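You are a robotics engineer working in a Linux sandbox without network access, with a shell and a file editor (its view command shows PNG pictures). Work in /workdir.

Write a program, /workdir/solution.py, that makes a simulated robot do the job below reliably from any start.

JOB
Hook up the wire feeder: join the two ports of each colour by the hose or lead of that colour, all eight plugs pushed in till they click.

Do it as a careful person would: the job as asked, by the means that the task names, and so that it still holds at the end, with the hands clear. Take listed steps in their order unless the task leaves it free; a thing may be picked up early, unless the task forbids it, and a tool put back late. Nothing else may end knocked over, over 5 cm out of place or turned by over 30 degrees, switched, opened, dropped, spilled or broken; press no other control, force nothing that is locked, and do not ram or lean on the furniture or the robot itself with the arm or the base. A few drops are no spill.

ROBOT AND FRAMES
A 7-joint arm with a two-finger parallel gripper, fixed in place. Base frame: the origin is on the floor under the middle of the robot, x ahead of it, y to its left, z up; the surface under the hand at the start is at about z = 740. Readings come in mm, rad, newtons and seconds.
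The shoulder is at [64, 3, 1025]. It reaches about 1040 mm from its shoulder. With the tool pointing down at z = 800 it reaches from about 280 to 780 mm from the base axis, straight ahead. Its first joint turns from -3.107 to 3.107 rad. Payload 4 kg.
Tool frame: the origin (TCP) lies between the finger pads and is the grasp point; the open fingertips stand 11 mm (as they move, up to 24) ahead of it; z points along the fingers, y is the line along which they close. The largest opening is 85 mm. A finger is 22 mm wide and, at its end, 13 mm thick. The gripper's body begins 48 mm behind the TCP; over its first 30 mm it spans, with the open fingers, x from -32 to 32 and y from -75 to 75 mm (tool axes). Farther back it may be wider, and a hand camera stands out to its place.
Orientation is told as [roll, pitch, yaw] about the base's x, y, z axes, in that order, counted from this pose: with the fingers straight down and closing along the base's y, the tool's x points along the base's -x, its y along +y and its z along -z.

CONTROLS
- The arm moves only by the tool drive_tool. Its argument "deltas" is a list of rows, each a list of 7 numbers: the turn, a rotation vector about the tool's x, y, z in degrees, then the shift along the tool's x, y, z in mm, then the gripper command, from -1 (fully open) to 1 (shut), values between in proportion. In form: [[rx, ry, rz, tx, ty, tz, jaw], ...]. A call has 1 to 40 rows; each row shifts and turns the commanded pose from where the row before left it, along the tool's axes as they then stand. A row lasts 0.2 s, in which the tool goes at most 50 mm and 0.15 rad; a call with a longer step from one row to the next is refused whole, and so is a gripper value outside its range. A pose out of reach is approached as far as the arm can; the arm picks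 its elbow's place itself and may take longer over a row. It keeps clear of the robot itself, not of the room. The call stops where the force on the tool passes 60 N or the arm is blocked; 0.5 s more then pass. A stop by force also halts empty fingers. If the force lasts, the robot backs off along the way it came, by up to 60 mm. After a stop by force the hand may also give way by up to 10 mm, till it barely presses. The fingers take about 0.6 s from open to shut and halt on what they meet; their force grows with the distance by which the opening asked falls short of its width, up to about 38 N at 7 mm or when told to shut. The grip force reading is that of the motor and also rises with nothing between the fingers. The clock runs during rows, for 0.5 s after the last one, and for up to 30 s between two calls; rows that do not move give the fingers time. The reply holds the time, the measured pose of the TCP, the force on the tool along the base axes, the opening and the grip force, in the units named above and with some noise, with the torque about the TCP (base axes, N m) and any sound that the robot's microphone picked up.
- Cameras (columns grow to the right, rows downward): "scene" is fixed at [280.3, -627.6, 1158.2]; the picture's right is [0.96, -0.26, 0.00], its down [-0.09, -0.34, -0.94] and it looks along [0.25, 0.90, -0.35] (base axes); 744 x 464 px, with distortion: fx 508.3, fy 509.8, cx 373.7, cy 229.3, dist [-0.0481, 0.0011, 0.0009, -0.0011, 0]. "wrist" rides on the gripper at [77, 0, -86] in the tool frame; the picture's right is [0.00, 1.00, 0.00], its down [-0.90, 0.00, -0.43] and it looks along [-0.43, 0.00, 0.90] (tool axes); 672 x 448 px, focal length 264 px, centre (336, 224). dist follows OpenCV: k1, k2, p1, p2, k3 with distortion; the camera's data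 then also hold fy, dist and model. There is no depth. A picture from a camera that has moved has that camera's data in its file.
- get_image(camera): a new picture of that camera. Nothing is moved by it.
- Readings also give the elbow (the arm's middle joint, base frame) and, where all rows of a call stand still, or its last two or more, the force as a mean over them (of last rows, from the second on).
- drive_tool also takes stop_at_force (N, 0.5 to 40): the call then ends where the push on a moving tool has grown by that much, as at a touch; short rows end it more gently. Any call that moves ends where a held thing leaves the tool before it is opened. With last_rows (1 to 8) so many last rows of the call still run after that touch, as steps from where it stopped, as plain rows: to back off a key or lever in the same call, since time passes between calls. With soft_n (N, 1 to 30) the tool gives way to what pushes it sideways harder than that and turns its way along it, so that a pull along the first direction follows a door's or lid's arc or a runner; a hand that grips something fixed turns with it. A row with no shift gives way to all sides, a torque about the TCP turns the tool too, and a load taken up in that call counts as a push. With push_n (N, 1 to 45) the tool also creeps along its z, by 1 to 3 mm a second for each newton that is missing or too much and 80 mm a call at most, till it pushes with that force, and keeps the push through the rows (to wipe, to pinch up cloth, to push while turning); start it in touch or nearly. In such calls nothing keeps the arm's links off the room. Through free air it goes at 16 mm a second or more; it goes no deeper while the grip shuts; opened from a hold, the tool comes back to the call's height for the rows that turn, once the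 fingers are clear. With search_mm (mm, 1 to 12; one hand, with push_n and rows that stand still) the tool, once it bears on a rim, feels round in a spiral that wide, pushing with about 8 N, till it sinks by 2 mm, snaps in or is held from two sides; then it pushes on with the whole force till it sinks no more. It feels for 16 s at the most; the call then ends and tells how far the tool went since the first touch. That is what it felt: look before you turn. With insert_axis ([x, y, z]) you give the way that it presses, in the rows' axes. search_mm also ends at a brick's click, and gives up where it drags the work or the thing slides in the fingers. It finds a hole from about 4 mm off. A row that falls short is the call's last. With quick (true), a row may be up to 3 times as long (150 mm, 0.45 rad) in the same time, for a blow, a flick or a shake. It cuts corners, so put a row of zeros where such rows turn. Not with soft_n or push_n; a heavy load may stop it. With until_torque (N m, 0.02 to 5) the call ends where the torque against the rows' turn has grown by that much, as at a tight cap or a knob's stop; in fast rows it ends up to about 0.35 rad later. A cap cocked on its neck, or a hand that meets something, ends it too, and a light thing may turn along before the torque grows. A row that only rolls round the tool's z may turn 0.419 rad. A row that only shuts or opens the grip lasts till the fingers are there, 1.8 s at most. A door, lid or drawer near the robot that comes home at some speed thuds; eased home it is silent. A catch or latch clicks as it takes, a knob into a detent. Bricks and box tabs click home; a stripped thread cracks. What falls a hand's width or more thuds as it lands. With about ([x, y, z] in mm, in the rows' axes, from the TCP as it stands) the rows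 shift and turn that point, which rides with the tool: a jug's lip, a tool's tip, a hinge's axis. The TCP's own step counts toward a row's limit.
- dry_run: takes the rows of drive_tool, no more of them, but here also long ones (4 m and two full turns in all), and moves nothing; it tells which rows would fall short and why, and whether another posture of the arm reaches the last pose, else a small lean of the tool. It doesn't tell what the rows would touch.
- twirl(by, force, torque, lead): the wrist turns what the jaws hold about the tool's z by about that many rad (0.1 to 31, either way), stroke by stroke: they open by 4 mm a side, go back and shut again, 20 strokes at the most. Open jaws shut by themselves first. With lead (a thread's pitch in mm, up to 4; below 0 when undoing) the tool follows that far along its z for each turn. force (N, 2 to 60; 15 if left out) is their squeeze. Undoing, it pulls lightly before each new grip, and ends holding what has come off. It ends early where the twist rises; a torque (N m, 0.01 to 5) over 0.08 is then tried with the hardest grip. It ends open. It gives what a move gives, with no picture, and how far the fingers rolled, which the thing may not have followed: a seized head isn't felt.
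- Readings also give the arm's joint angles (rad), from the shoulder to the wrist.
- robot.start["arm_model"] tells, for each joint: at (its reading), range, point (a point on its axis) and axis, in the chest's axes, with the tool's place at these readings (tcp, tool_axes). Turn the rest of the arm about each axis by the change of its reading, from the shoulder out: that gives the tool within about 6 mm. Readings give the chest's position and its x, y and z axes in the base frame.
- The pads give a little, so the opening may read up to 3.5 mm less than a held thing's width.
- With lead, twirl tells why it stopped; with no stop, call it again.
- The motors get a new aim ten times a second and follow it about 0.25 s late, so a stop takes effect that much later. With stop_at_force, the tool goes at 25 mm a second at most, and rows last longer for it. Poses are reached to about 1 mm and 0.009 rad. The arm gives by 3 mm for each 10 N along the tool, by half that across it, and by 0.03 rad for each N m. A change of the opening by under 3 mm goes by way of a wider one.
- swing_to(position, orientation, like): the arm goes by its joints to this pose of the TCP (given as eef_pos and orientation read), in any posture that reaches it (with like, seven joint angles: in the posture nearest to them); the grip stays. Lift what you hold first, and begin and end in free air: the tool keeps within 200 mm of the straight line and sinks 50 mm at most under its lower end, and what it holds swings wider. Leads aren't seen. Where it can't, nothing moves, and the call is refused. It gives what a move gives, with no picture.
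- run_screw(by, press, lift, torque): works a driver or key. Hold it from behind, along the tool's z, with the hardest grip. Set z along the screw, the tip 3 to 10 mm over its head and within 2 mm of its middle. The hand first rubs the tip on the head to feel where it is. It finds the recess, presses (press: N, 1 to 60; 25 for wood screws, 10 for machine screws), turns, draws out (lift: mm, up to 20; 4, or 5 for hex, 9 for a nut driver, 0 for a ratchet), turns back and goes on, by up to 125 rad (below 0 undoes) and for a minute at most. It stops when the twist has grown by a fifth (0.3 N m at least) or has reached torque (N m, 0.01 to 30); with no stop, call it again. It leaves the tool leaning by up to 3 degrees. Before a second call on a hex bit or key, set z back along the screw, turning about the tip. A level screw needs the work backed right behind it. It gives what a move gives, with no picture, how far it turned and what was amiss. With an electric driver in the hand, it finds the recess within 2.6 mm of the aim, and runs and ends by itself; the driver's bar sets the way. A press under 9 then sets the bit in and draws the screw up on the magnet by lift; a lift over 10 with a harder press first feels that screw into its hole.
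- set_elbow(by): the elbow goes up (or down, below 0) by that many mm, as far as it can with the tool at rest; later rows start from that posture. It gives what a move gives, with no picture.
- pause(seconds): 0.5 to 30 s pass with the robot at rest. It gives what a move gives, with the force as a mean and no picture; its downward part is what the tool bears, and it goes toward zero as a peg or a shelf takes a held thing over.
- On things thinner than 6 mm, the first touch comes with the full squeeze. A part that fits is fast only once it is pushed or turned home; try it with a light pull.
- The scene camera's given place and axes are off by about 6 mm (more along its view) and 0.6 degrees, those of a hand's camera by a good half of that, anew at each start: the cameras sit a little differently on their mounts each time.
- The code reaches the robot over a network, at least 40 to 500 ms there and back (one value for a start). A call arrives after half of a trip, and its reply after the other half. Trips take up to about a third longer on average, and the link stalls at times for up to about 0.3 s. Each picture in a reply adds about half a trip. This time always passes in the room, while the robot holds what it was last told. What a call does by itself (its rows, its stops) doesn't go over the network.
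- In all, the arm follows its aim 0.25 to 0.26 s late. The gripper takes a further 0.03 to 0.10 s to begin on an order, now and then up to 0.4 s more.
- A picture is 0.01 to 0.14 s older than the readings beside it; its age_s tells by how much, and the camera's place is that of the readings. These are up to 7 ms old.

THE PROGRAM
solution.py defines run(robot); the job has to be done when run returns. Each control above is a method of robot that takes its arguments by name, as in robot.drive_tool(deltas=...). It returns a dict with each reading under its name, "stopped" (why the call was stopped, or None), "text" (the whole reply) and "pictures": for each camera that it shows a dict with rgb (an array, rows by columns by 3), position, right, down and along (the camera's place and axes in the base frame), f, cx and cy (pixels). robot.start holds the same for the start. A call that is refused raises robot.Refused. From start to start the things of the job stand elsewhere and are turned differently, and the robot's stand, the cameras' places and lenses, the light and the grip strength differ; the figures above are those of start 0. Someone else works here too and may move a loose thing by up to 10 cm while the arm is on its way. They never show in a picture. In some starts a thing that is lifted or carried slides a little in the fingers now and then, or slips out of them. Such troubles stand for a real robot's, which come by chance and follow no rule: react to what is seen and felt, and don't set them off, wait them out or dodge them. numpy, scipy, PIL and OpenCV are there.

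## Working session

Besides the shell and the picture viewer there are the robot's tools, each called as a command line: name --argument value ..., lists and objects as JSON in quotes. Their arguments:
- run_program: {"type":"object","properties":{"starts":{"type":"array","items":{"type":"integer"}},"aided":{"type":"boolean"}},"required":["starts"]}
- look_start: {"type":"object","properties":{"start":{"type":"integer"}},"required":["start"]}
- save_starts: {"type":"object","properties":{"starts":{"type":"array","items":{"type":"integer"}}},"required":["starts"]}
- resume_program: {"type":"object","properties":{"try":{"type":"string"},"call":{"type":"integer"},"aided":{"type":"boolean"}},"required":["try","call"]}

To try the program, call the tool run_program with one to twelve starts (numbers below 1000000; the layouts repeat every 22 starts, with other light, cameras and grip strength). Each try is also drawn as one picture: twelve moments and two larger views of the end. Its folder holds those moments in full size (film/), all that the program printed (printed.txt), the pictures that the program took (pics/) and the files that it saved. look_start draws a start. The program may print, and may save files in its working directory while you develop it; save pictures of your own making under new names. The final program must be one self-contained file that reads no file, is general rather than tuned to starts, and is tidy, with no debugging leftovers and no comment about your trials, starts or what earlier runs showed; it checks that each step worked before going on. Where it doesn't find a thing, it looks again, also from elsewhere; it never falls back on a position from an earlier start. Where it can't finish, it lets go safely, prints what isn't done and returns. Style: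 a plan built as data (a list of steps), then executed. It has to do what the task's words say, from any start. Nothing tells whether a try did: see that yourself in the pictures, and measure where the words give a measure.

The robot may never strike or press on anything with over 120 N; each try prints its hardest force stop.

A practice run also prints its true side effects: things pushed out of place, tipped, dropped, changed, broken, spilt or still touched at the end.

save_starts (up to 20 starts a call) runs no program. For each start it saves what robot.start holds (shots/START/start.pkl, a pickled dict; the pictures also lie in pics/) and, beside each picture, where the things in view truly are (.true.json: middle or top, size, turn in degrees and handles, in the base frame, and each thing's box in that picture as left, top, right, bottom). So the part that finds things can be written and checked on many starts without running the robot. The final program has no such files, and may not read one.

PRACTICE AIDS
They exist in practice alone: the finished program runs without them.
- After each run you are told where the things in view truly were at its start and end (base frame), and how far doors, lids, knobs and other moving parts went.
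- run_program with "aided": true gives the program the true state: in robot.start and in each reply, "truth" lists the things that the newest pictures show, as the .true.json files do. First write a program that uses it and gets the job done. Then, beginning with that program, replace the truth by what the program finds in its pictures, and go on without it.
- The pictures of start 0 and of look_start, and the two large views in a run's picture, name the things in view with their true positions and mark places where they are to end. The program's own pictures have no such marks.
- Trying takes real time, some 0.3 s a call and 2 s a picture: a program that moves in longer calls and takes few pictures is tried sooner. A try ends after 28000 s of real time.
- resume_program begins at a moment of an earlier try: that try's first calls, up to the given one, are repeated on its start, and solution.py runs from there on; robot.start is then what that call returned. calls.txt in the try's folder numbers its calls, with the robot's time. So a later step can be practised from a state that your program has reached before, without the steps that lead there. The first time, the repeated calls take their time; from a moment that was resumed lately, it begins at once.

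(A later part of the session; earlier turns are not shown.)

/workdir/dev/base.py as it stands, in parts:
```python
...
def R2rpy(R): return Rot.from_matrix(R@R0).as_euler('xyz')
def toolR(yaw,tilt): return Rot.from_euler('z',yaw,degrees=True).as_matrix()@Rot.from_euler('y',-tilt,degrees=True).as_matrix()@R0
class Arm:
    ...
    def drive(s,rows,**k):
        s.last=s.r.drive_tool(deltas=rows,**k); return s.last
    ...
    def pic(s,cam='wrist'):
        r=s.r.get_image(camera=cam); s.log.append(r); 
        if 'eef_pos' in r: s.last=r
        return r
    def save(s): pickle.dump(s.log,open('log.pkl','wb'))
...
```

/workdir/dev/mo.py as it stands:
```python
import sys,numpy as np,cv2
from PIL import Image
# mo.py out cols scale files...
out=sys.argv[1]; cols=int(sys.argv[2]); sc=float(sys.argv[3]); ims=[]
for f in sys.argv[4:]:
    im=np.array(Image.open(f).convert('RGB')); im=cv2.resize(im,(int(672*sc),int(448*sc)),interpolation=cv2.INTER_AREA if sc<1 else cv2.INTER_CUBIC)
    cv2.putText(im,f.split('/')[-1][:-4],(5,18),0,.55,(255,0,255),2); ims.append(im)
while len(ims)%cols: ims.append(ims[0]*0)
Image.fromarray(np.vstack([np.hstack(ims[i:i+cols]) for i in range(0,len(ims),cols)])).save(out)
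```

run_program --starts '[1,2,3,5,6,10,11,12,17,19,21,22]' --aided true

```text
start 1: the program crashed; ended at 3 s after 2 calls; force stops 0; side effects: none; picture: runs/008_start1/film.png
truly, at the start (base frame, mm): red water hose middle [508.0, 311.0, 744.0]; red hose plug middle [546.0, 469.0, 749.0], turned -12.0 degrees; red hose plug middle [481.0, 151.0, 749.0], turned 168.0 degrees; blue water hose middle [389.0, 362.0, 744.0]; blue hose plug middle [398.0, 555.0, 749.0], turned 2.0 degrees; blue hose plug middle [413.0, 171.0, 749.0], turned -178.0 degrees; green gas hose middle [593.0, -37.0, 746.0]; green hose plug middle [551.0, 121.0, 749.0], turned 19.0 degrees; green hose plug middle [640.0, -193.0, 749.0], turned -167.0 degrees; yellow control lead middle [590.0, -94.0, 744.0]; yellow plug middle [625.0, 94.0, 749.0], turned -5.0 degrees; yellow plug middle [592.0, -286.0, 749.0], turned 176.0 degrees
truly, at the end (base frame, mm): red water hose middle [508.0, 311.0, 744.0]; red hose plug middle [546.0, 469.0, 749.0], turned -12.0 degrees; red hose plug middle [481.0, 151.0, 749.0], turned 168.0 degrees; blue water hose middle [389.0, 362.0, 744.0]; blue hose plug middle [398.0, 555.0, 749.0], turned 2.0 degrees; blue hose plug middle [413.0, 171.0, 749.0], turned -178.0 degrees; green gas hose middle [593.0, -37.0, 746.0]; green hose plug middle [551.0, 121.0, 749.0], turned 19.0 degrees; green hose plug middle [640.0, -193.0, 749.0], turned -167.0 degrees; yellow control lead middle [590.0, -94.0, 744.0]; yellow plug middle [625.0, 94.0, 749.0], turned -5.0 degrees; yellow plug middle [592.0, -286.0, 749.0], turned 176.0 degrees
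go [ 400  150 1110] err [-2.6  1.1  0. ] [0. 0. 0.] None F [-0.1, 0.6, 0.1] t 2.7 q [0.539, 0.131, 0.143, 1.511, -0.019, 1.501, 2.745]
Traceback (most recent call last):
  File "solution.py", line 51, in run
    a.last=robot.swing_to(position=[400,150,1110],orientation=[float(x) for x in R2rpy(toolR(20,15))],like=[-0.25,0.35,-1.0,1.6,-2.5,-1.2,-1.0])
           ~~~~~~~~~~~~~~^^^^^^^^^^^^^^^^^^^^^^^^^^^^^^^^^^^^^^^^^^^^^^^^^^^^^^^^^^^^^^^^^^^^^^^^^^^^^^^^^^^^^^^^^^^^^^^^^^^^^^^^^^^^^^^^^^^^^^^
Refused: it found no way there; nothing moved

start 2: the program crashed; ended at 3 s after 2 calls; force stops 0; side effects: none; picture: runs/008_start2/film.png
truly, at the start (base frame, mm): red water hose middle [593.0, 437.0, 744.0]; red hose plug middle [576.0, 598.0, 749.0], turned 8.0 degrees; red hose plug middle [620.0, 276.0, 749.0], turned -172.0 degrees; blue water hose middle [502.0, 466.0, 744.0]; blue hose plug middle [489.0, 659.0, 749.0], turned 9.0 degrees; blue hose plug middle [547.0, 278.0, 749.0], turned -171.0 degrees; green gas hose middle [628.0, -33.0, 744.0]; green hose plug middle [625.0, 129.0, 749.0], turned 2.0 degrees; green hose plug middle [639.0, -196.0, 749.0], turned -178.0 degrees; yellow control lead middle [430.0, -36.0, 744.0]; yellow plug middle [461.0, 155.0, 749.0], turned -5.0 degrees; yellow plug middle [430.0, -229.0, 749.0], turned 175.0 degrees
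truly, at the end (base frame, mm): red water hose middle [593.0, 437.0, 744.0]; red hose plug middle [576.0, 598.0, 749.0], turned 8.0 degrees; red hose plug middle [620.0, 276.0, 749.0], turned -172.0 degrees; blue water hose middle [502.0, 466.0, 744.0]; blue hose plug middle [489.0, 659.0, 749.0], turned 9.0 degrees; blue hose plug middle [547.0, 278.0, 749.0], turned -171.0 degrees; green gas hose middle [628.0, -33.0, 744.0]; green hose plug middle [625.0, 129.0, 749.0], turned 2.0 degrees; green hose plug middle [639.0, -196.0, 749.0], turned -178.0 degrees; yellow control lead middle [430.0, -36.0, 744.0]; yellow plug middle [461.0, 155.0, 749.0], turned -5.0 degrees; yellow plug middle [430.0, -229.0, 749.0], turned 175.0 degrees
go [ 400  150 1110] err [-3.8 -1.7 -3.7] [-0.17 -0.29 -0.12] None F [0.7, -1.0, 0.6] t 2.6 q [1.518, 0.396, 1.602, 1.559, -0.393, 1.59, -3.067]
Traceback (most recent call last):
  File "solution.py", line 51, in run
    a.last=robot.swing_to(position=[400,150,1110],orientation=[float(x) for x in R2rpy(toolR(20,15))],like=[-0.25,0.35,-1.0,1.6,-2.5,-1.2,-1.0])
           ~~~~~~~~~~~~~~^^^^^^^^^^^^^^^^^^^^^^^^^^^^^^^^^^^^^^^^^^^^^^^^^^^^^^^^^^^^^^^^^^^^^^^^^^^^^^^^^^^^^^^^^^^^^^^^^^^^^^^^^^^^^^^^^^^^^^^
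Refused: it found no way there; nothing moved

start 3: the program crashed; ended at 1 s after 2 calls; force stops 0; side effects: none; picture: runs/008_start3/film.png
truly, at the start (base frame, mm): red water hose middle [599.0, 323.0, 744.0]; red hose plug middle [590.0, 485.0, 749.0], turned 5.0 degrees; red hose plug middle [618.0, 161.0, 749.0], turned -175.0 degrees; blue water hose middle [479.0, 398.0, 744.0]; blue hose plug middle [538.0, 582.0, 749.0], turned -13.0 degrees; blue hose plug middle [451.0, 207.0, 749.0], turned 167.0 degrees; green gas hose middle [601.0, -30.0, 744.0]; green hose plug middle [571.0, 130.0, 749.0], turned 12.0 degrees; green hose plug middle [639.0, -188.0, 749.0], turned -168.0 degrees; yellow control lead middle [486.0, -82.0, 744.0]; yellow plug middle [509.0, 110.0, 749.0], turned -2.0 degrees; yellow plug middle [495.0, -275.0, 749.0], turned 178.0 degrees
truly, at the end (base frame, mm): red water hose middle [599.0, 323.0, 744.0]; red hose plug middle [590.0, 485.0, 749.0], turned 5.0 degrees; red hose plug middle [618.0, 161.0, 749.0], turned -175.0 degrees; blue water hose middle [479.0, 398.0, 744.0]; blue hose plug middle [538.0, 582.0, 749.0], turned -13.0 degrees; blue hose plug middle [451.0, 207.0, 749.0], turned 167.0 degrees; green gas hose middle [601.0, -30.0, 744.0]; green hose plug middle [571.0, 130.0, 749.0], turned 12.0 degrees; green hose plug middle [639.0, -188.0, 749.0], turned -168.0 degrees; yellow control lead middle [486.0, -82.0, 744.0]; yellow plug middle [509.0, 110.0, 749.0], turned -2.0 degrees; yellow plug middle [495.0, -275.0, 749.0], turned 178.0 degrees
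go [ 400  150 1110] err [0.7 0.7 1.3] [ 0.   -0.17  0.  ] None F [0.3, -0.2, -0.2] t 1.1 q [-0.436, 0.304, -1.155, 1.475, 0.281, 1.539, 2.429]
Traceback (most recent call last):
  File "solution.py", line 51, in run
    a.last=robot.swing_to(position=[400,150,1110],orientation=[float(x) for x in R2rpy(toolR(20,15))],like=[-0.25,0.35,-1.0,1.6,-2.5,-1.2,-1.0])
           ~~~~~~~~~~~~~~^^^^^^^^^^^^^^^^^^^^^^^^^^^^^^^^^^^^^^^^^^^^^^^^^^^^^^^^^^^^^^^^^^^^^^^^^^^^^^^^^^^^^^^^^^^^^^^^^^^^^^^^^^^^^^^^^^^^^^^
Refused: it found no way there; nothing moved

start 5: the program crashed; ended at 4 s after 2 calls; force stops 0; side effects: none; picture: runs/008_start5/film.png
truly, at the start (base frame, mm): red water hose middle [579.0, 393.0, 744.0]; red hose plug middle [597.0, 554.0, 749.0], turned -4.0 degrees; red hose plug middle [571.0, 230.0, 749.0], turned 176.0 degrees; blue water hose middle [424.0, 337.0, 744.0]; blue hose plug middle [478.0, 522.0, 749.0], turned -11.0 degrees; blue hose plug middle [402.0, 145.0, 749.0], turned 169.0 degrees; green gas hose middle [600.0, -13.0, 744.0]; green hose plug middle [583.0, 149.0, 749.0], turned 8.0 degrees; green hose plug middle [626.0, -173.0, 749.0], turned -172.0 degrees; yellow control lead middle [449.0, 35.0, 744.0]; yellow plug middle [514.0, 217.0, 749.0], turned -15.0 degrees; yellow plug middle [416.0, -155.0, 749.0], turned 165.0 degrees
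truly, at the end (base frame, mm): red water hose middle [579.0, 393.0, 744.0]; red hose plug middle [597.0, 554.0, 749.0], turned -4.0 degrees; red hose plug middle [571.0, 230.0, 749.0], turned 176.0 degrees; blue water hose middle [424.0, 337.0, 744.0]; blue hose plug middle [478.0, 522.0, 749.0], turned -11.0 degrees; blue hose plug middle [402.0, 145.0, 749.0], turned 169.0 degrees; green gas hose middle [600.0, -13.0, 744.0]; green hose plug middle [583.0, 149.0, 749.0], turned 8.0 degrees; green hose plug middle [626.0, -173.0, 749.0], turned -172.0 degrees; yellow control lead middle [449.0, 35.0, 744.0]; yellow plug middle [514.0, 217.0, 749.0], turned -15.0 degrees; yellow plug middle [416.0, -155.0, 749.0], turned 165.0 degrees
go [ 400  150 1110] err [0.3 0.9 1.8] [-0.29 -0.11 -0.  ] None F [0.7, -1.0, -0.3] t 3.1 q [1.489, 0.407, 1.587, 1.525, -0.403, 1.616, -3.063]
Traceback (most recent call last):
  File "solution.py", line 51, in run
    a.last=robot.swing_to(position=[400,150,1110],orientation=[float(x) for x in R2rpy(toolR(20,15))],like=[-0.25,0.35,-1.0,1.6,-2.5,-1.2,-1.0])
           ~~~~~~~~~~~~~~^^^^^^^^^^^^^^^^^^^^^^^^^^^^^^^^^^^^^^^^^^^^^^^^^^^^^^^^^^^^^^^^^^^^^^^^^^^^^^^^^^^^^^^^^^^^^^^^^^^^^^^^^^^^^^^^^^^^^^^
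Refused: it found no way there; nothing moved

start 6: the program ran to its end; ended at 23 s after 7 calls; force stops 0; side effects: none; picture: runs/008_start6/film.png
truly, at the start (base frame, mm): red water hose middle [362.0, 264.0, 744.0]; red hose plug middle [299.0, 414.0, 749.0], turned 24.0 degrees; red hose plug middle [433.0, 118.0, 749.0], turned -156.0 degrees; blue water hose middle [212.0, 324.0, 744.0]; blue hose plug middle [89.0, 473.0, 749.0], turned 45.0 degrees; blue hose plug middle [359.0, 198.0, 749.0], turned -136.0 degrees; green gas hose middle [709.0, 124.0, 744.0]; green hose plug middle [578.0, 221.0, 749.0], turned 55.0 degrees; green hose plug middle [844.0, 35.0, 749.0], turned -125.0 degrees; yellow control lead middle [614.0, 172.0, 746.0]; yellow plug middle [451.0, 278.0, 749.0], turned 62.0 degrees; yellow plug middle [792.0, 99.0, 749.0], turned -118.0 degrees
truly, at the end (base frame, mm): red water hose middle [362.0, 264.0, 744.0]; red hose plug middle [299.0, 414.0, 749.0], turned 24.0 degrees; red hose plug middle [433.0, 118.0, 749.0], turned -156.0 degrees; blue water hose middle [212.0, 324.0, 744.0]; blue hose plug middle [89.0, 473.0, 749.0], turned 45.0 degrees; blue hose plug middle [359.0, 198.0, 749.0], turned -136.0 degrees; green gas hose middle [709.0, 124.0, 744.0]; green hose plug middle [578.0, 221.0, 749.0], turned 55.0 degrees; green hose plug middle [844.0, 35.0, 749.0], turned -125.0 degrees; yellow control lead middle [614.0, 172.0, 746.0]; yellow plug middle [451.0, 278.0, 749.0], turned 62.0 degrees; yellow plug middle [792.0, 99.0, 749.0], turned -118.0 degrees
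go [ 400  150 1110] err [-0.2  2.4  0.3] [0. 0. 0.] None F [0.5, 0.9, 0.1] t 2.8 q [0.627, 0.136, 0.248, 1.506, -0.033, 1.503, 2.763]
[-1.216, 0.143, -1.787, 1.712, -2.93, -1.206, -0.253] 19.8
go [450 200 980] err [0.3 0.3 1.5] [ 0.08  0.26 -0.07] None F [-0.3, 0.2, 0.4] t 21.7 q [-0.314, 0.401, -1.093, 1.857, -2.573, -0.909, -0.665]

start 10: the program crashed; ended at 2 s after 2 calls; force stops 0; side effects: none; picture: runs/008_start10/film.png
truly, at the start (base frame, mm): red water hose middle [348.0, 394.0, 744.0]; red hose plug middle [245.0, 519.0, 749.0], turned 41.0 degrees; red hose plug middle [460.0, 276.0, 749.0], turned -139.0 degrees; blue water hose middle [283.0, 297.0, 744.0]; blue hose plug middle [165.0, 450.0, 749.0], turned 43.0 degrees; blue hose plug middle [426.0, 167.0, 749.0], turned -137.0 degrees; green gas hose middle [652.0, 115.0, 744.0]; green hose plug middle [539.0, 232.0, 749.0], turned 45.0 degrees; green hose plug middle [770.0, 3.0, 749.0], turned -135.0 degrees; yellow control lead middle [518.0, 46.0, 744.0]; yellow plug middle [367.0, 167.0, 749.0], turned 56.0 degrees; yellow plug middle [686.0, -49.0, 749.0], turned -124.0 degrees
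truly, at the end (base frame, mm): red water hose middle [348.0, 394.0, 744.0]; red hose plug middle [245.0, 519.0, 749.0], turned 41.0 degrees; red hose plug middle [460.0, 276.0, 749.0], turned -139.0 degrees; blue water hose middle [283.0, 297.0, 744.0]; blue hose plug middle [165.0, 450.0, 749.0], turned 43.0 degrees; blue hose plug middle [426.0, 167.0, 749.0], turned -137.0 degrees; green gas hose middle [652.0, 115.0, 744.0]; green hose plug middle [539.0, 232.0, 749.0], turned 45.0 degrees; green hose plug middle [770.0, 3.0, 749.0], turned -135.0 degrees; yellow control lead middle [518.0, 46.0, 744.0]; yellow plug middle [367.0, 167.0, 749.0], turned 56.0 degrees; yellow plug middle [686.0, -49.0, 749.0], turned -124.0 degrees
go [ 400  150 1110] err [ 0.4 -0.4  0.4] [0.11 0.   0.  ] None F [0.8, -0.2, 0.2] t 1.5 q [0.328, 0.141, -0.098, 1.499, 0.012, 1.501, 2.716]
Traceback (most recent call last):
  File "solution.py", line 51, in run
    a.last=robot.swing_to(position=[400,150,1110],orientation=[float(x) for x in R2rpy(toolR(20,15))],like=[-0.25,0.35,-1.0,1.6,-2.5,-1.2,-1.0])
           ~~~~~~~~~~~~~~^^^^^^^^^^^^^^^^^^^^^^^^^^^^^^^^^^^^^^^^^^^^^^^^^^^^^^^^^^^^^^^^^^^^^^^^^^^^^^^^^^^^^^^^^^^^^^^^^^^^^^^^^^^^^^^^^^^^^^^
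Refused: it found no way there; nothing moved

start 11: the program crashed; ended at 2 s after 2 calls; force stops 0; side effects: none; picture: runs/008_start11/film.png
truly, at the start (base frame, mm): red water hose middle [641.0, 456.0, 744.0]; red hose plug middle [688.0, 611.0, 749.0], turned -15.0 degrees; red hose plug middle [603.0, 298.0, 749.0], turned 165.0 degrees; blue water hose middle [432.0, 347.0, 744.0]; blue hose plug middle [499.0, 529.0, 749.0], turned -15.0 degrees; blue hose plug middle [396.0, 158.0, 749.0], turned 165.0 degrees; green gas hose middle [602.0, 2.0, 744.0]; green hose plug middle [581.0, 163.0, 749.0], turned 9.0 degrees; green hose plug middle [632.0, -158.0, 749.0], turned -171.0 degrees; yellow control lead middle [467.0, 78.0, 744.0]; yellow plug middle [465.0, 271.0, 749.0], turned 6.0 degrees; yellow plug middle [502.0, -112.0, 749.0], turned -175.0 degrees
truly, at the end (base frame, mm): red water hose middle [641.0, 456.0, 744.0]; red hose plug middle [688.0, 611.0, 749.0], turned -15.0 degrees; red hose plug middle [603.0, 298.0, 749.0], turned 165.0 degrees; blue water hose middle [432.0, 347.0, 744.0]; blue hose plug middle [499.0, 529.0, 749.0], turned -15.0 degrees; blue hose plug middle [396.0, 158.0, 749.0], turned 165.0 degrees; green gas hose middle [602.0, 2.0, 744.0]; green hose plug middle [581.0, 163.0, 749.0], turned 9.0 degrees; green hose plug middle [632.0, -158.0, 749.0], turned -171.0 degrees; yellow control lead middle [467.0, 78.0, 744.0]; yellow plug middle [465.0, 271.0, 749.0], turned 6.0 degrees; yellow plug middle [502.0, -112.0, 749.0], turned -175.0 degrees
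go [ 400  150 1110] err [0.  0.4 0.9] [-0.17 -0.11 -0.17] None F [0.8, 0.2, 0.9] t 1.5 q [-0.513, 0.599, -1.66, 1.473, 0.606, 1.703, 2.063]
Traceback (most recent call last):
  File "solution.py", line 51, in run
    a.last=robot.swing_to(position=[400,150,1110],orientation=[float(x) for x in R2rpy(toolR(20,15))],like=[-0.25,0.35,-1.0,1.6,-2.5,-1.2,-1.0])
           ~~~~~~~~~~~~~~^^^^^^^^^^^^^^^^^^^^^^^^^^^^^^^^^^^^^^^^^^^^^^^^^^^^^^^^^^^^^^^^^^^^^^^^^^^^^^^^^^^^^^^^^^^^^^^^^^^^^^^^^^^^^^^^^^^^^^^
Refused: it found no way there; nothing moved

start 12: the program crashed; ended at 3 s after 2 calls; force stops 0; side effects: none; picture: runs/008_start12/film.png
truly, at the start (base frame, mm): red water hose middle [584.0, 327.0, 744.0]; red hose plug middle [564.0, 488.0, 749.0], turned 9.0 degrees; red hose plug middle [614.0, 167.0, 749.0], turned -171.0 degrees; blue water hose middle [637.0, 523.0, 744.0]; blue hose plug middle [684.0, 711.0, 749.0], turned -9.0 degrees; blue hose plug middle [622.0, 331.0, 749.0], turned 171.0 degrees; green gas hose middle [453.0, 92.0, 744.0]; green hose plug middle [488.0, 251.0, 749.0], turned -11.0 degrees; green hose plug middle [426.0, -68.0, 749.0], turned 169.0 degrees; yellow control lead middle [538.0, -92.0, 744.0]; yellow plug middle [539.0, 101.0, 749.0], turned 5.0 degrees; yellow plug middle [570.0, -283.0, 749.0], turned -175.0 degrees
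truly, at the end (base frame, mm): red water hose middle [584.0, 327.0, 744.0]; red hose plug middle [564.0, 488.0, 749.0], turned 9.0 degrees; red hose plug middle [614.0, 167.0, 749.0], turned -171.0 degrees; blue water hose middle [637.0, 523.0, 744.0]; blue hose plug middle [684.0, 711.0, 749.0], turned -9.0 degrees; blue hose plug middle [622.0, 331.0, 749.0], turned 171.0 degrees; green gas hose middle [453.0, 92.0, 744.0]; green hose plug middle [488.0, 251.0, 749.0], turned -11.0 degrees; green hose plug middle [426.0, -68.0, 749.0], turned 169.0 degrees; yellow control lead middle [538.0, -92.0, 744.0]; yellow plug middle [539.0, 101.0, 749.0], turned 5.0 degrees; yellow plug middle [570.0, -283.0, 749.0], turned -175.0 degrees
go [ 400  150 1110] err [-0.8  0.7  1. ] [0. 0. 0.] None F [0.2, -0.3, -0.1] t 2.8 q [0.552, 0.134, 0.162, 1.504, -0.021, 1.504, 2.751]
Traceback (most recent call last):
  File "solution.py", line 51, in run
    a.last=robot.swing_to(position=[400,150,1110],orientation=[float(x) for x in R2rpy(toolR(20,15))],like=[-0.25,0.35,-1.0,1.6,-2.5,-1.2,-1.0])
           ~~~~~~~~~~~~~~^^^^^^^^^^^^^^^^^^^^^^^^^^^^^^^^^^^^^^^^^^^^^^^^^^^^^^^^^^^^^^^^^^^^^^^^^^^^^^^^^^^^^^^^^^^^^^^^^^^^^^^^^^^^^^^^^^^^^^^
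Refused: it found no way there; nothing moved

start 17: the program crashed; ended at 3 s after 2 calls; force stops 0; side effects: none; picture: runs/008_start17/film.png
truly, at the start (base frame, mm): red water hose middle [341.0, 478.0, 744.0]; red hose plug middle [237.0, 602.0, 749.0], turned 42.0 degrees; red hose plug middle [453.0, 359.0, 749.0], turned -138.0 degrees; blue water hose middle [286.0, 417.0, 744.0]; blue hose plug middle [180.0, 578.0, 749.0], turned 38.0 degrees; blue hose plug middle [418.0, 275.0, 749.0], turned -142.0 degrees; green gas hose middle [511.0, 127.0, 744.0]; green hose plug middle [378.0, 219.0, 749.0], turned 57.0 degrees; green hose plug middle [650.0, 42.0, 749.0], turned -123.0 degrees; yellow control lead middle [673.0, 65.0, 744.0]; yellow plug middle [517.0, 178.0, 749.0], turned 59.0 degrees; yellow plug middle [846.0, -21.0, 749.0], turned -121.0 degrees
truly, at the end (base frame, mm): red water hose middle [341.0, 478.0, 744.0]; red hose plug middle [237.0, 602.0, 749.0], turned 42.0 degrees; red hose plug middle [453.0, 359.0, 749.0], turned -138.0 degrees; blue water hose middle [286.0, 417.0, 744.0]; blue hose plug middle [180.0, 578.0, 749.0], turned 38.0 degrees; blue hose plug middle [418.0, 275.0, 749.0], turned -142.0 degrees; green gas hose middle [511.0, 127.0, 744.0]; green hose plug middle [378.0, 219.0, 749.0], turned 57.0 degrees; green hose plug middle [650.0, 42.0, 749.0], turned -123.0 degrees; yellow control lead middle [673.0, 65.0, 744.0]; yellow plug middle [517.0, 178.0, 749.0], turned 59.0 degrees; yellow plug middle [846.0, -21.0, 749.0], turned -121.0 degrees
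go [ 400  150 1110] err [ 0.8 -0.6  2.3] [-0.23 -0.23 -0.  ] None F [0.2, -1.3, -0.5] t 2.5 q [1.487, 0.403, 1.585, 1.524, -0.4, 1.614, -3.063]
Traceback (most recent call last):
  File "solution.py", line 51, in run
    a.last=robot.swing_to(position=[400,150,1110],orientation=[float(x) for x in R2rpy(toolR(20,15))],like=[-0.25,0.35,-1.0,1.6,-2.5,-1.2,-1.0])
           ~~~~~~~~~~~~~~^^^^^^^^^^^^^^^^^^^^^^^^^^^^^^^^^^^^^^^^^^^^^^^^^^^^^^^^^^^^^^^^^^^^^^^^^^^^^^^^^^^^^^^^^^^^^^^^^^^^^^^^^^^^^^^^^^^^^^^
Refused: it found no way there; nothing moved

start 19: the program crashed; ended at 2 s after 2 calls; force stops 0; side effects: none; picture: runs/008_start19/film.png
truly, at the start (base frame, mm): red water hose middle [334.0, 397.0, 744.0]; red hose plug middle [219.0, 512.0, 749.0], turned 46.0 degrees; red hose plug middle [455.0, 289.0, 749.0], turned -134.0 degrees; blue water hose middle [395.0, 101.0, 744.0]; blue hose plug middle [289.0, 263.0, 749.0], turned 42.0 degrees; blue hose plug middle [512.0, -55.0, 749.0], turned -150.0 degrees; green gas hose middle [451.0, 125.0, 744.0]; green hose plug middle [357.0, 257.0, 749.0], turned 35.0 degrees; green hose plug middle [561.0, 6.0, 749.0], turned -138.0 degrees; yellow control lead middle [633.0, 74.0, 744.0]; yellow plug middle [504.0, 219.0, 749.0], turned 46.0 degrees; yellow plug middle [783.0, -47.0, 749.0], turned -134.0 degrees
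truly, at the end (base frame, mm): red water hose middle [334.0, 397.0, 744.0]; red hose plug middle [219.0, 512.0, 749.0], turned 46.0 degrees; red hose plug middle [455.0, 289.0, 749.0], turned -134.0 degrees; blue water hose middle [395.0, 101.0, 744.0]; blue hose plug middle [289.0, 263.0, 749.0], turned 42.0 degrees; blue hose plug middle [512.0, -55.0, 749.0], turned -150.0 degrees; green gas hose middle [451.0, 125.0, 744.0]; green hose plug middle [357.0, 257.0, 749.0], turned 35.0 degrees; green hose plug middle [561.0, 6.0, 749.0], turned -138.0 degrees; yellow control lead middle [633.0, 74.0, 744.0]; yellow plug middle [504.0, 219.0, 749.0], turned 46.0 degrees; yellow plug middle [783.0, -47.0, 749.0], turned -134.0 degrees
go [ 400  150 1110] err [ 0.7 -0.5  2.8] [0.11 0.   0.  ] None F [0.0, 0.5, -1.3] t 2.2 q [0.531, 0.136, 0.145, 1.497, -0.021, 1.51, 2.754]
Traceback (most recent call last):
  File "solution.py", line 51, in run
    a.last=robot.swing_to(position=[400,150,1110],orientation=[float(x) for x in R2rpy(toolR(20,15))],like=[-0.25,0.35,-1.0,1.6,-2.5,-1.2,-1.0])
           ~~~~~~~~~~~~~~^^^^^^^^^^^^^^^^^^^^^^^^^^^^^^^^^^^^^^^^^^^^^^^^^^^^^^^^^^^^^^^^^^^^^^^^^^^^^^^^^^^^^^^^^^^^^^^^^^^^^^^^^^^^^^^^^^^^^^^
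Refused: it found no way there; nothing moved

start 21: the program crashed; ended at 2 s after 2 calls; force stops 0; side effects: none; picture: runs/008_start21/film.png
truly, at the start (base frame, mm): red water hose middle [358.0, 461.0, 744.0]; red hose plug middle [278.0, 602.0, 749.0], turned 31.0 degrees; red hose plug middle [446.0, 324.0, 749.0], turned -149.0 degrees; blue water hose middle [273.0, 317.0, 744.0]; blue hose plug middle [146.0, 462.0, 749.0], turned 46.0 degrees; blue hose plug middle [423.0, 195.0, 749.0], turned -134.0 degrees; green gas hose middle [633.0, 147.0, 744.0]; green hose plug middle [506.0, 249.0, 749.0], turned 53.0 degrees; green hose plug middle [765.0, 52.0, 749.0], turned -127.0 degrees; yellow control lead middle [566.0, 2.0, 744.0]; yellow plug middle [411.0, 118.0, 749.0], turned 58.0 degrees; yellow plug middle [737.0, -86.0, 749.0], turned -122.0 degrees
truly, at the end (base frame, mm): red water hose middle [358.0, 461.0, 744.0]; red hose plug middle [278.0, 602.0, 749.0], turned 31.0 degrees; red hose plug middle [446.0, 324.0, 749.0], turned -149.0 degrees; blue water hose middle [273.0, 317.0, 744.0]; blue hose plug middle [146.0, 462.0, 749.0], turned 46.0 degrees; blue hose plug middle [423.0, 195.0, 749.0], turned -134.0 degrees; green gas hose middle [633.0, 147.0, 744.0]; green hose plug middle [506.0, 249.0, 749.0], turned 53.0 degrees; green hose plug middle [765.0, 52.0, 749.0], turned -127.0 degrees; yellow control lead middle [566.0, 2.0, 744.0]; yellow plug middle [411.0, 118.0, 749.0], turned 58.0 degrees; yellow plug middle [737.0, -86.0, 749.0], turned -122.0 degrees
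go [ 400  150 1110] err [ 1.1 -0.4 -0.5] [0.23 0.   0.  ] None F [0.2, -0.5, -0.2] t 1.6 q [0.435, 0.138, 0.031, 1.504, -0.007, 1.497, 2.738]
Traceback (most recent call last):
  File "solution.py", line 51, in run
    a.last=robot.swing_to(position=[400,150,1110],orientation=[float(x) for x in R2rpy(toolR(20,15))],like=[-0.25,0.35,-1.0,1.6,-2.5,-1.2,-1.0])
           ~~~~~~~~~~~~~~^^^^^^^^^^^^^^^^^^^^^^^^^^^^^^^^^^^^^^^^^^^^^^^^^^^^^^^^^^^^^^^^^^^^^^^^^^^^^^^^^^^^^^^^^^^^^^^^^^^^^^^^^^^^^^^^^^^^^^^
Refused: it found no way there; nothing moved

start 22: the program crashed; ended at 2 s after 2 calls; force stops 0; side effects: none; picture: runs/008_start22/film.png
truly, at the start (base frame, mm): red water hose middle [627.0, 300.0, 744.0]; red hose plug middle [643.0, 461.0, 749.0], turned -1.0 degrees; red hose plug middle [585.0, 143.0, 749.0], turned 160.0 degrees; blue water hose middle [542.0, 497.0, 744.0]; blue hose plug middle [587.0, 685.0, 749.0], turned -8.0 degrees; blue hose plug middle [533.0, 304.0, 749.0], turned 177.0 degrees; green gas hose middle [515.0, 43.0, 744.0]; green hose plug middle [483.0, 203.0, 749.0], turned 13.0 degrees; green hose plug middle [556.0, -114.0, 749.0], turned -167.0 degrees; yellow control lead middle [442.0, 25.0, 744.0]; yellow plug middle [413.0, 216.0, 749.0], turned 13.0 degrees; yellow plug middle [503.0, -158.0, 749.0], turned -167.0 degrees
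truly, at the end (base frame, mm): red water hose middle [627.0, 300.0, 744.0]; red hose plug middle [643.0, 461.0, 749.0], turned -1.0 degrees; red hose plug middle [585.0, 143.0, 749.0], turned 160.0 degrees; blue water hose middle [542.0, 497.0, 744.0]; blue hose plug middle [587.0, 685.0, 749.0], turned -8.0 degrees; blue hose plug middle [533.0, 304.0, 749.0], turned 177.0 degrees; green gas hose middle [515.0, 43.0, 744.0]; green hose plug middle [483.0, 203.0, 749.0], turned 13.0 degrees; green hose plug middle [556.0, -114.0, 749.0], turned -167.0 degrees; yellow control lead middle [442.0, 25.0, 744.0]; yellow plug middle [413.0, 216.0, 749.0], turned 13.0 degrees; yellow plug middle [503.0, -158.0, 749.0], turned -167.0 degrees
go [ 400  150 1110] err [-0.6  0.3  0.3] [ 0.23 -0.17 -0.11] None F [0.4, 0.3, 0.6] t 1.4 q [0.113, 0.154, -0.358, 1.496, 0.052, 1.497, 2.669]
Traceback (most recent call last):
  File "solution.py", line 51, in run
    a.last=robot.swing_to(position=[400,150,1110],orientation=[float(x) for x in R2rpy(toolR(20,15))],like=[-0.25,0.35,-1.0,1.6,-2.5,-1.2,-1.0])
           ~~~~~~~~~~~~~~^^^^^^^^^^^^^^^^^^^^^^^^^^^^^^^^^^^^^^^^^^^^^^^^^^^^^^^^^^^^^^^^^^^^^^^^^^^^^^^^^^^^^^^^^^^^^^^^^^^^^^^^^^^^^^^^^^^^^^^
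Refused: it found no way there; nothing moved
```

```bash
cd /workdir; ls runs; for d in $(ls -d runs/*/ | tail -12); do sed -n 2p $d/printed.txt; done; python3 dev/mo.py v/a.png 3 .8 $(for d in $(ls -d runs/*/ | tail -12); do ls $d/pics/*wrist.png | sed -n 2p; done)
```

```text
002_start1
004_start0
005_start0
006_start0
007_start0
008_start1
008_start10
008_start11
008_start12
008_start17
008_start19
008_start2
008_start21
008_start22
008_start3
008_start5
008_start6
Traceback (most recent call last):
Traceback (most recent call last):
Traceback (most recent call last):
Traceback (most recent call last):
Traceback (most recent call last):
Traceback (most recent call last):
Traceback (most recent call last):
Traceback (most recent call last):
Traceback (most recent call last):
Traceback (most recent call last):
Traceback (most recent call last):
[-1.216, 0.143, -1.787, 1.712, -2.93, -1.206, -0.253] 19.8
```

View /workdir/v/a.png

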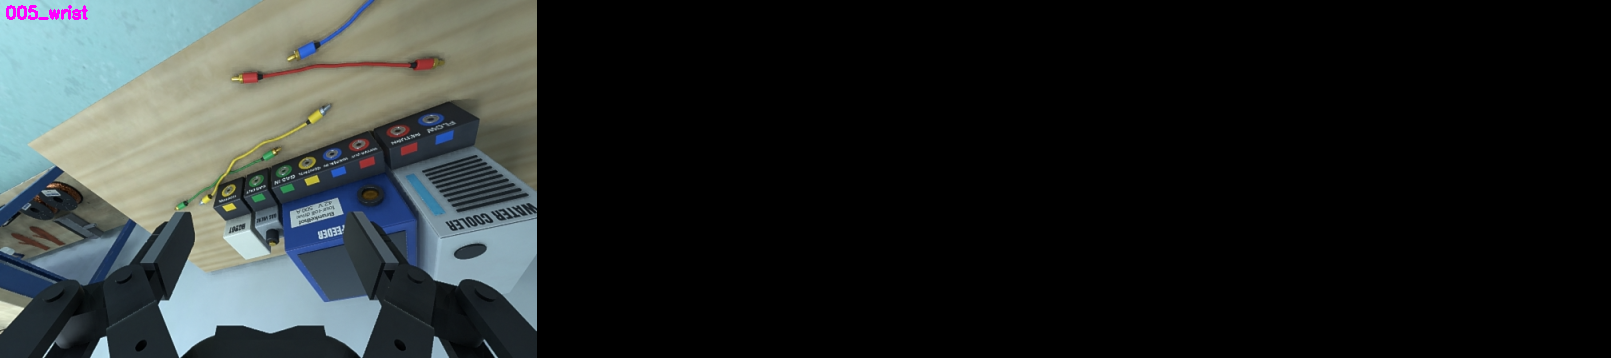

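```bash
cd /workdir; cat > dev/e6.py <<'E'
def run(robot):
    a=Arm(robot); f=open('log.txt','w')
    def sw(p,yaw,tilt,like):
        try:
            a.last=robot.swing_to(position=p,orientation=[float(x) for x in R2rpy(toolR(yaw,tilt))],like=like)
            print(p,yaw,tilt,'ok',a.last['joint angles'],a.last['time_s'],a.last['elbow'],file=f); return True
        except robot.Refused as e:
            print(p,yaw,tilt,'refused',e,file=f); return False
    print(a.last['joint angles'],file=f)
    sw([560,100,1170],10,57,[0.2,-0.1,0,2.0,0,0.25,2.0])
    if not sw([480,200,1050],10,10,[-0.2,0.45,-1.07,1.6,-2.55,-1.2,-0.85]):
        sw([560,100,1170],10,57,[0.0,-0.1,0,2.0,-2.4,-0.25,-0.8])
        sw([480,200,1050],10,10,[-0.2,0.45,-1.07,1.6,-2.55,-1.2,-0.85])
    a.drive([[0]*6+[-1]]);r=a.pic(); r['reading']=a.last
    a.save()
E
cat dev/base.py dev/e6.py > solution.py
```

```text
(no output)
```

run_program --starts '[0,1,2,11]'

```text
start 0: the program ran to its end; ended at 19 s after 4 calls; force stops 0; side effects: none; picture: runs/009_start0/film.png
truly, at the start (base frame, mm): red water hose middle [627.0, 301.0, 744.0]; red hose plug middle [643.0, 462.0, 749.0], turned -1.0 degrees; red hose plug middle [585.0, 144.0, 749.0], turned 160.0 degrees; blue water hose middle [542.0, 497.0, 744.0]; blue hose plug middle [587.0, 685.0, 749.0], turned -8.0 degrees; blue hose plug middle [533.0, 305.0, 749.0], turned 177.0 degrees; green gas hose middle [515.0, 43.0, 744.0]; green hose plug middle [483.0, 203.0, 749.0], turned 13.0 degrees; green hose plug middle [556.0, -114.0, 749.0], turned -167.0 degrees; yellow control lead middle [442.0, 26.0, 744.0]; yellow plug middle [413.0, 216.0, 749.0], turned 13.0 degrees; yellow plug middle [503.0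, -158.0, 749.0], turned -167.0 degrees
truly, at the end (base frame, mm): red water hose middle [627.0, 301.0, 744.0]; red hose plug middle [643.0, 462.0, 749.0], turned -1.0 degrees; red hose plug middle [585.0, 144.0, 749.0], turned 160.0 degrees; blue water hose middle [542.0, 497.0, 744.0]; blue hose plug middle [587.0, 685.0, 749.0], turned -8.0 degrees; blue hose plug middle [533.0, 305.0, 749.0], turned 177.0 degrees; green gas hose middle [515.0, 43.0, 744.0]; green hose plug middle [483.0, 203.0, 749.0], turned 13.0 degrees; green hose plug middle [556.0, -114.0, 749.0], turned -167.0 degrees; yellow control lead middle [442.0, 26.0, 744.0]; yellow plug middle [413.0, 216.0, 749.0], turned 13.0 degrees; yellow plug middle [503.0, -158.0, 749.0], turned -167.0 degrees

start 1: the program ran to its end; ended at 20 s after 4 calls; force stops 0; side effects: none; picture: runs/009_start1/film.png
truly, at the start (base frame, mm): red water hose middle [508.0, 311.0, 744.0]; red hose plug middle [546.0, 469.0, 749.0], turned -12.0 degrees; red hose plug middle [481.0, 151.0, 749.0], turned 168.0 degrees; blue water hose middle [389.0, 362.0, 744.0]; blue hose plug middle [398.0, 555.0, 749.0], turned 2.0 degrees; blue hose plug middle [413.0, 171.0, 749.0], turned -178.0 degrees; green gas hose middle [593.0, -37.0, 746.0]; green hose plug middle [551.0, 121.0, 749.0], turned 19.0 degrees; green hose plug middle [640.0, -193.0, 749.0], turned -167.0 degrees; yellow control lead middle [590.0, -94.0, 744.0]; yellow plug middle [625.0, 94.0, 749.0], turned -5.0 degrees; yellow plug middle [592.0, -286.0, 749.0], turned 176.0 degrees
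truly, at the end (base frame, mm): red water hose middle [508.0, 311.0, 744.0]; red hose plug middle [546.0, 469.0, 749.0], turned -12.0 degrees; red hose plug middle [481.0, 151.0, 749.0], turned 168.0 degrees; blue water hose middle [389.0, 362.0, 744.0]; blue hose plug middle [398.0, 555.0, 749.0], turned 2.0 degrees; blue hose plug middle [413.0, 171.0, 749.0], turned -178.0 degrees; green gas hose middle [593.0, -37.0, 746.0]; green hose plug middle [551.0, 121.0, 749.0], turned 19.0 degrees; green hose plug middle [640.0, -193.0, 749.0], turned -167.0 degrees; yellow control lead middle [590.0, -94.0, 744.0]; yellow plug middle [625.0, 94.0, 749.0], turned -5.0 degrees; yellow plug middle [592.0, -286.0, 749.0], turned 176.0 degrees

start 2: the program ran to its end; ended at 28 s after 4 calls; force stops 0; side effects: none; picture: runs/009_start2/film.png
truly, at the start (base frame, mm): red water hose middle [593.0, 437.0, 744.0]; red hose plug middle [576.0, 598.0, 749.0], turned 8.0 degrees; red hose plug middle [620.0, 276.0, 749.0], turned -172.0 degrees; blue water hose middle [502.0, 466.0, 744.0]; blue hose plug middle [489.0, 659.0, 749.0], turned 9.0 degrees; blue hose plug middle [547.0, 278.0, 749.0], turned -171.0 degrees; green gas hose middle [628.0, -33.0, 744.0]; green hose plug middle [625.0, 129.0, 749.0], turned 2.0 degrees; green hose plug middle [639.0, -196.0, 749.0], turned -178.0 degrees; yellow control lead middle [430.0, -36.0, 744.0]; yellow plug middle [461.0, 155.0, 749.0], turned -5.0 degrees; yellow plug middle [430.0, -229.0, 749.0], turned 175.0 degrees
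truly, at the end (base frame, mm): red water hose middle [593.0, 437.0, 744.0]; red hose plug middle [576.0, 598.0, 749.0], turned 8.0 degrees; red hose plug middle [620.0, 276.0, 749.0], turned -172.0 degrees; blue water hose middle [502.0, 466.0, 744.0]; blue hose plug middle [489.0, 659.0, 749.0], turned 9.0 degrees; blue hose plug middle [547.0, 278.0, 749.0], turned -171.0 degrees; green gas hose middle [628.0, -33.0, 744.0]; green hose plug middle [625.0, 129.0, 749.0], turned 2.0 degrees; green hose plug middle [639.0, -196.0, 749.0], turned -178.0 degrees; yellow control lead middle [430.0, -36.0, 744.0]; yellow plug middle [461.0, 155.0, 749.0], turned -5.0 degrees; yellow plug middle [430.0, -229.0, 749.0], turned 175.0 degrees

start 11: the program ran to its end; ended at 19 s after 4 calls; force stops 0; side effects: none; picture: runs/009_start11/film.png
truly, at the start (base frame, mm): red water hose middle [641.0, 456.0, 744.0]; red hose plug middle [688.0, 611.0, 749.0], turned -15.0 degrees; red hose plug middle [603.0, 298.0, 749.0], turned 165.0 degrees; blue water hose middle [432.0, 347.0, 744.0]; blue hose plug middle [499.0, 529.0, 749.0], turned -15.0 degrees; blue hose plug middle [396.0, 158.0, 749.0], turned 165.0 degrees; green gas hose middle [602.0, 2.0, 744.0]; green hose plug middle [581.0, 163.0, 749.0], turned 9.0 degrees; green hose plug middle [632.0, -158.0, 749.0], turned -171.0 degrees; yellow control lead middle [467.0, 78.0, 744.0]; yellow plug middle [465.0, 271.0, 749.0], turned 6.0 degrees; yellow plug middle [502.0, -112.0, 749.0], turned -175.0 degrees
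truly, at the end (base frame, mm): red water hose middle [641.0, 456.0, 744.0]; red hose plug middle [688.0, 611.0, 749.0], turned -15.0 degrees; red hose plug middle [603.0, 298.0, 749.0], turned 165.0 degrees; blue water hose middle [432.0, 347.0, 744.0]; blue hose plug middle [499.0, 529.0, 749.0], turned -15.0 degrees; blue hose plug middle [396.0, 158.0, 749.0], turned 165.0 degrees; green gas hose middle [602.0, 2.0, 744.0]; green hose plug middle [581.0, 163.0, 749.0], turned 9.0 degrees; green hose plug middle [632.0, -158.0, 749.0], turned -171.0 degrees; yellow control lead middle [467.0, 78.0, 744.0]; yellow plug middle [465.0, 271.0, 749.0], turned 6.0 degrees; yellow plug middle [502.0, -112.0, 749.0], turned -175.0 degrees
```

```bash
cd /workdir; tail -n 9 runs/009*/log.txt
```

```text
==> runs/009_start0/log.txt <==
[2.169, -0.754, 1.497, 1.689, 0.754, 1.534, 2.409]
[560, 100, 1170] 10 57 ok [0.876, -0.152, 0.569, 2.033, 0.6, 0.288, 2.557] 4.4 [26.8, -51.1, 1444.9]
[480, 200, 1050] 10 10 ok [-0.234, 0.45, -1.077, 1.534, -2.623, -1.264, -0.728] 17.9 [232.7, -51.3, 1405.5]

==> runs/009_start1/log.txt <==
[1.019, 0.281, -0.037, 1.445, 0.01, 1.415, 2.087]
[560, 100, 1170] 10 57 ok [0.833, -0.147, 0.534, 2.03, 0.56, 0.283, 2.592] 4.2 [23.1, -46.8, 1440.6]
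[480, 200, 1050] 10 10 ok [-0.234, 0.454, -1.079, 1.529, -2.623, -1.272, -0.724] 18.2 [235.4, -51.7, 1402.5]

==> runs/009_start11/log.txt <==
[-0.794, 0.785, -1.686, 1.56, 0.784, 1.658, 2.29]
[560, 100, 1170] 10 57 ok [0.836, -0.147, 0.541, 2.033, 0.565, 0.274, 2.587] 6.6 [25.9, -46.2, 1442.9]
[480, 200, 1050] 10 10 ok [-0.244, 0.456, -1.094, 1.534, -2.615, -1.267, -0.731] 17.9 [233.3, -51.5, 1407.0]

==> runs/009_start2/log.txt <==
[0.103, 0.504, 0.737, 1.346, -0.335, 1.415, -2.52]
[560, 100, 1170] 10 57 ok [0.867, -0.148, 0.56, 2.03, 0.599, 0.288, 2.548] 15.5 [27.3, -48.1, 1438.5]
[480, 200, 1050] 10 10 ok [-0.229, 0.452, -1.07, 1.529, -2.627, -1.271, -0.719] 26.8 [234.8, -49.3, 1405.5]
```

```bash
cd /workdir; cat > dev/col.py <<'E'
import pickle,numpy as np,cv2,json
np.set_printoptions(precision=2,suppress=True,linewidth=220)
def proj(c,p):
    d=np.array(p)-c['position']; z=d@c['along']; return c['cx']+c['f']*(d@c['right'])/z, c['cy']+c['f']*(d@c['down'])/z
for s in range(24):
    d=pickle.load(open(f'shots/{s}/start.pkl','rb')); c=d['pictures']['wrist']; im=c['rgb']
    hsv=cv2.cvtColor(im,cv2.COLOR_RGB2HSV_FULL).astype(float)*[360/256,1/255,1]
    wood=(hsv[...,0]>15)&(hsv[...,0]<70)&(hsv[...,1]>.12)&(hsv[...,1]<.6)&(hsv[...,2]>70)
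    out={'wood':np.median(hsv[wood],0)}
    for t in json.load(open(f'shots/{s}/pics/000_wrist.true.json'))['things']:
        if 'plug' in t['name'] and 'box' in t:
            u,v=proj(c,t['centre'])
            if 5<u<667 and 5<v<260:
                w=hsv[int(v)-3:int(v)+4,int(u)-3:int(u)+4].reshape(-1,3); w=w[np.argsort(-w[:,1]*w[:,2])[:12]]
                out[t['name'][:3]]=np.median(w,0)
    print(s,' '.join(f"{k}:{v[0]:.0f},{v[1]:.2f},{v[2]:.0f}" for k,v in sorted(out.items())),'wood rgb',np.median(im[wood],0),'sat95 %.2f'%np.percentile(hsv[wood][:,1],95))
E
python3 dev/col.py
```

```text
0 blu:222,0.71,122 gre:139,0.64,128 red:1,0.72,145 wood:51,0.22,139 yel:55,0.72,180 wood rgb [139. 134. 106.] sat95 0.27
1 blu:222,0.73,175 wood:46,0.20,124 wood rgb [124. 118.  99.] sat95 0.24
2 blu:219,0.75,162 gre:132,0.60,148 red:3,0.74,154 wood:45,0.30,166 yel:52,0.76,214 wood rgb [166. 154. 114.] sat95 0.35
3 blu:221,0.77,190 gre:139,0.61,138 red:0,0.68,143 wood:46,0.21,146 yel:53,0.64,199 wood rgb [146. 138. 113.] sat95 0.26
4 wood:53,0.20,128 wood rgb [128. 125. 102.] sat95 0.24
5 blu:221,0.74,145 gre:134,0.53,144 red:4,0.73,138 wood:37,0.33,151 yel:48,0.75,208 wood rgb [151. 132. 101.] sat95 0.37
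6 blu:221,0.70,218 red:358,0.55,177 wood:60,0.17,139 wood rgb [138. 138. 114.] sat95 0.21
7 blu:221,0.74,198 gre:136,0.53,162 red:1,0.72,166 wood:44,0.26,153 yel:51,0.66,226 wood rgb [153. 141. 111.] sat95 0.30
8 blu:222,0.67,200 gre:139,0.52,154 wood:44,0.24,154 wood rgb [154. 144. 115.] sat95 0.29
9 blu:219,0.77,147 gre:136,0.65,126 red:1,0.71,132 wood:46,0.26,142 yel:52,0.69,198 wood rgb [142. 133. 103.] sat95 0.31
10 blu:221,0.75,164 gre:138,0.58,120 red:1,0.68,149 wood:41,0.25,134 yel:51,0.74,168 wood rgb [134. 123.  99.] sat95 0.30
11 blu:221,0.82,165 gre:146,0.62,126 red:359,0.67,112 wood:68,0.15,107 yel:60,0.63,163 wood rgb [105. 107.  90.] sat95 0.25
12 gre:134,0.56,152 wood:42,0.29,169 wood rgb [169. 155. 119.] sat95 0.33
13 blu:222,0.80,161 gre:141,0.57,118 red:0,0.69,141 wood:41,0.22,116 yel:52,0.66,164 wood rgb [116. 108.  91.] sat95 0.26
14 blu:221,0.78,180 gre:145,0.64,137 red:359,0.64,148 wood:53,0.16,117 yel:56,0.67,184 wood rgb [117. 115.  97.] sat95 0.21
15 blu:222,0.75,162 gre:139,0.53,122 red:0,0.66,137 wood:38,0.25,124 yel:49,0.69,173 wood rgb [124. 112.  92.] sat95 0.29
16 blu:221,0.74,176 red:3,0.73,169 wood:39,0.30,154 yel:51,0.72,204 wood rgb [154. 137. 105.] sat95 0.35
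17 blu:221,0.80,161 gre:135,0.59,128 red:1,0.74,144 wood:42,0.26,134 yel:52,0.74,180 wood rgb [134. 124.  98.] sat95 0.30
18 wood:46,0.24,153 wood rgb [153. 145. 116.] sat95 0.29
19 blu:222,0.73,180 gre:103,0.47,166 red:1,0.68,144 wood:48,0.22,122 wood rgb [122. 116.  94.] sat95 0.26
20 blu:221,0.71,162 gre:134,0.56,123 red:3,0.69,152 wood:39,0.31,132 yel:49,0.70,204 wood rgb [132. 117.  90.] sat95 0.35
21 blu:222,0.78,130 gre:60,0.49,120 red:1,0.69,115 wood:41,0.23,107 yel:52,0.74,128 wood rgb [107.  99.  82.] sat95 0.27
22 blu:221,0.75,192 gre:136,0.55,158 red:0,0.65,172 wood:41,0.25,154 yel:51,0.67,228 wood rgb [154. 142. 114.] sat95 0.29
23 blu:221,0.78,143 gre:139,0.68,92 red:1,0.69,108 wood:42,0.25,120 yel:51,0.72,174 wood rgb [120. 111.  89.] sat95 0.29
```

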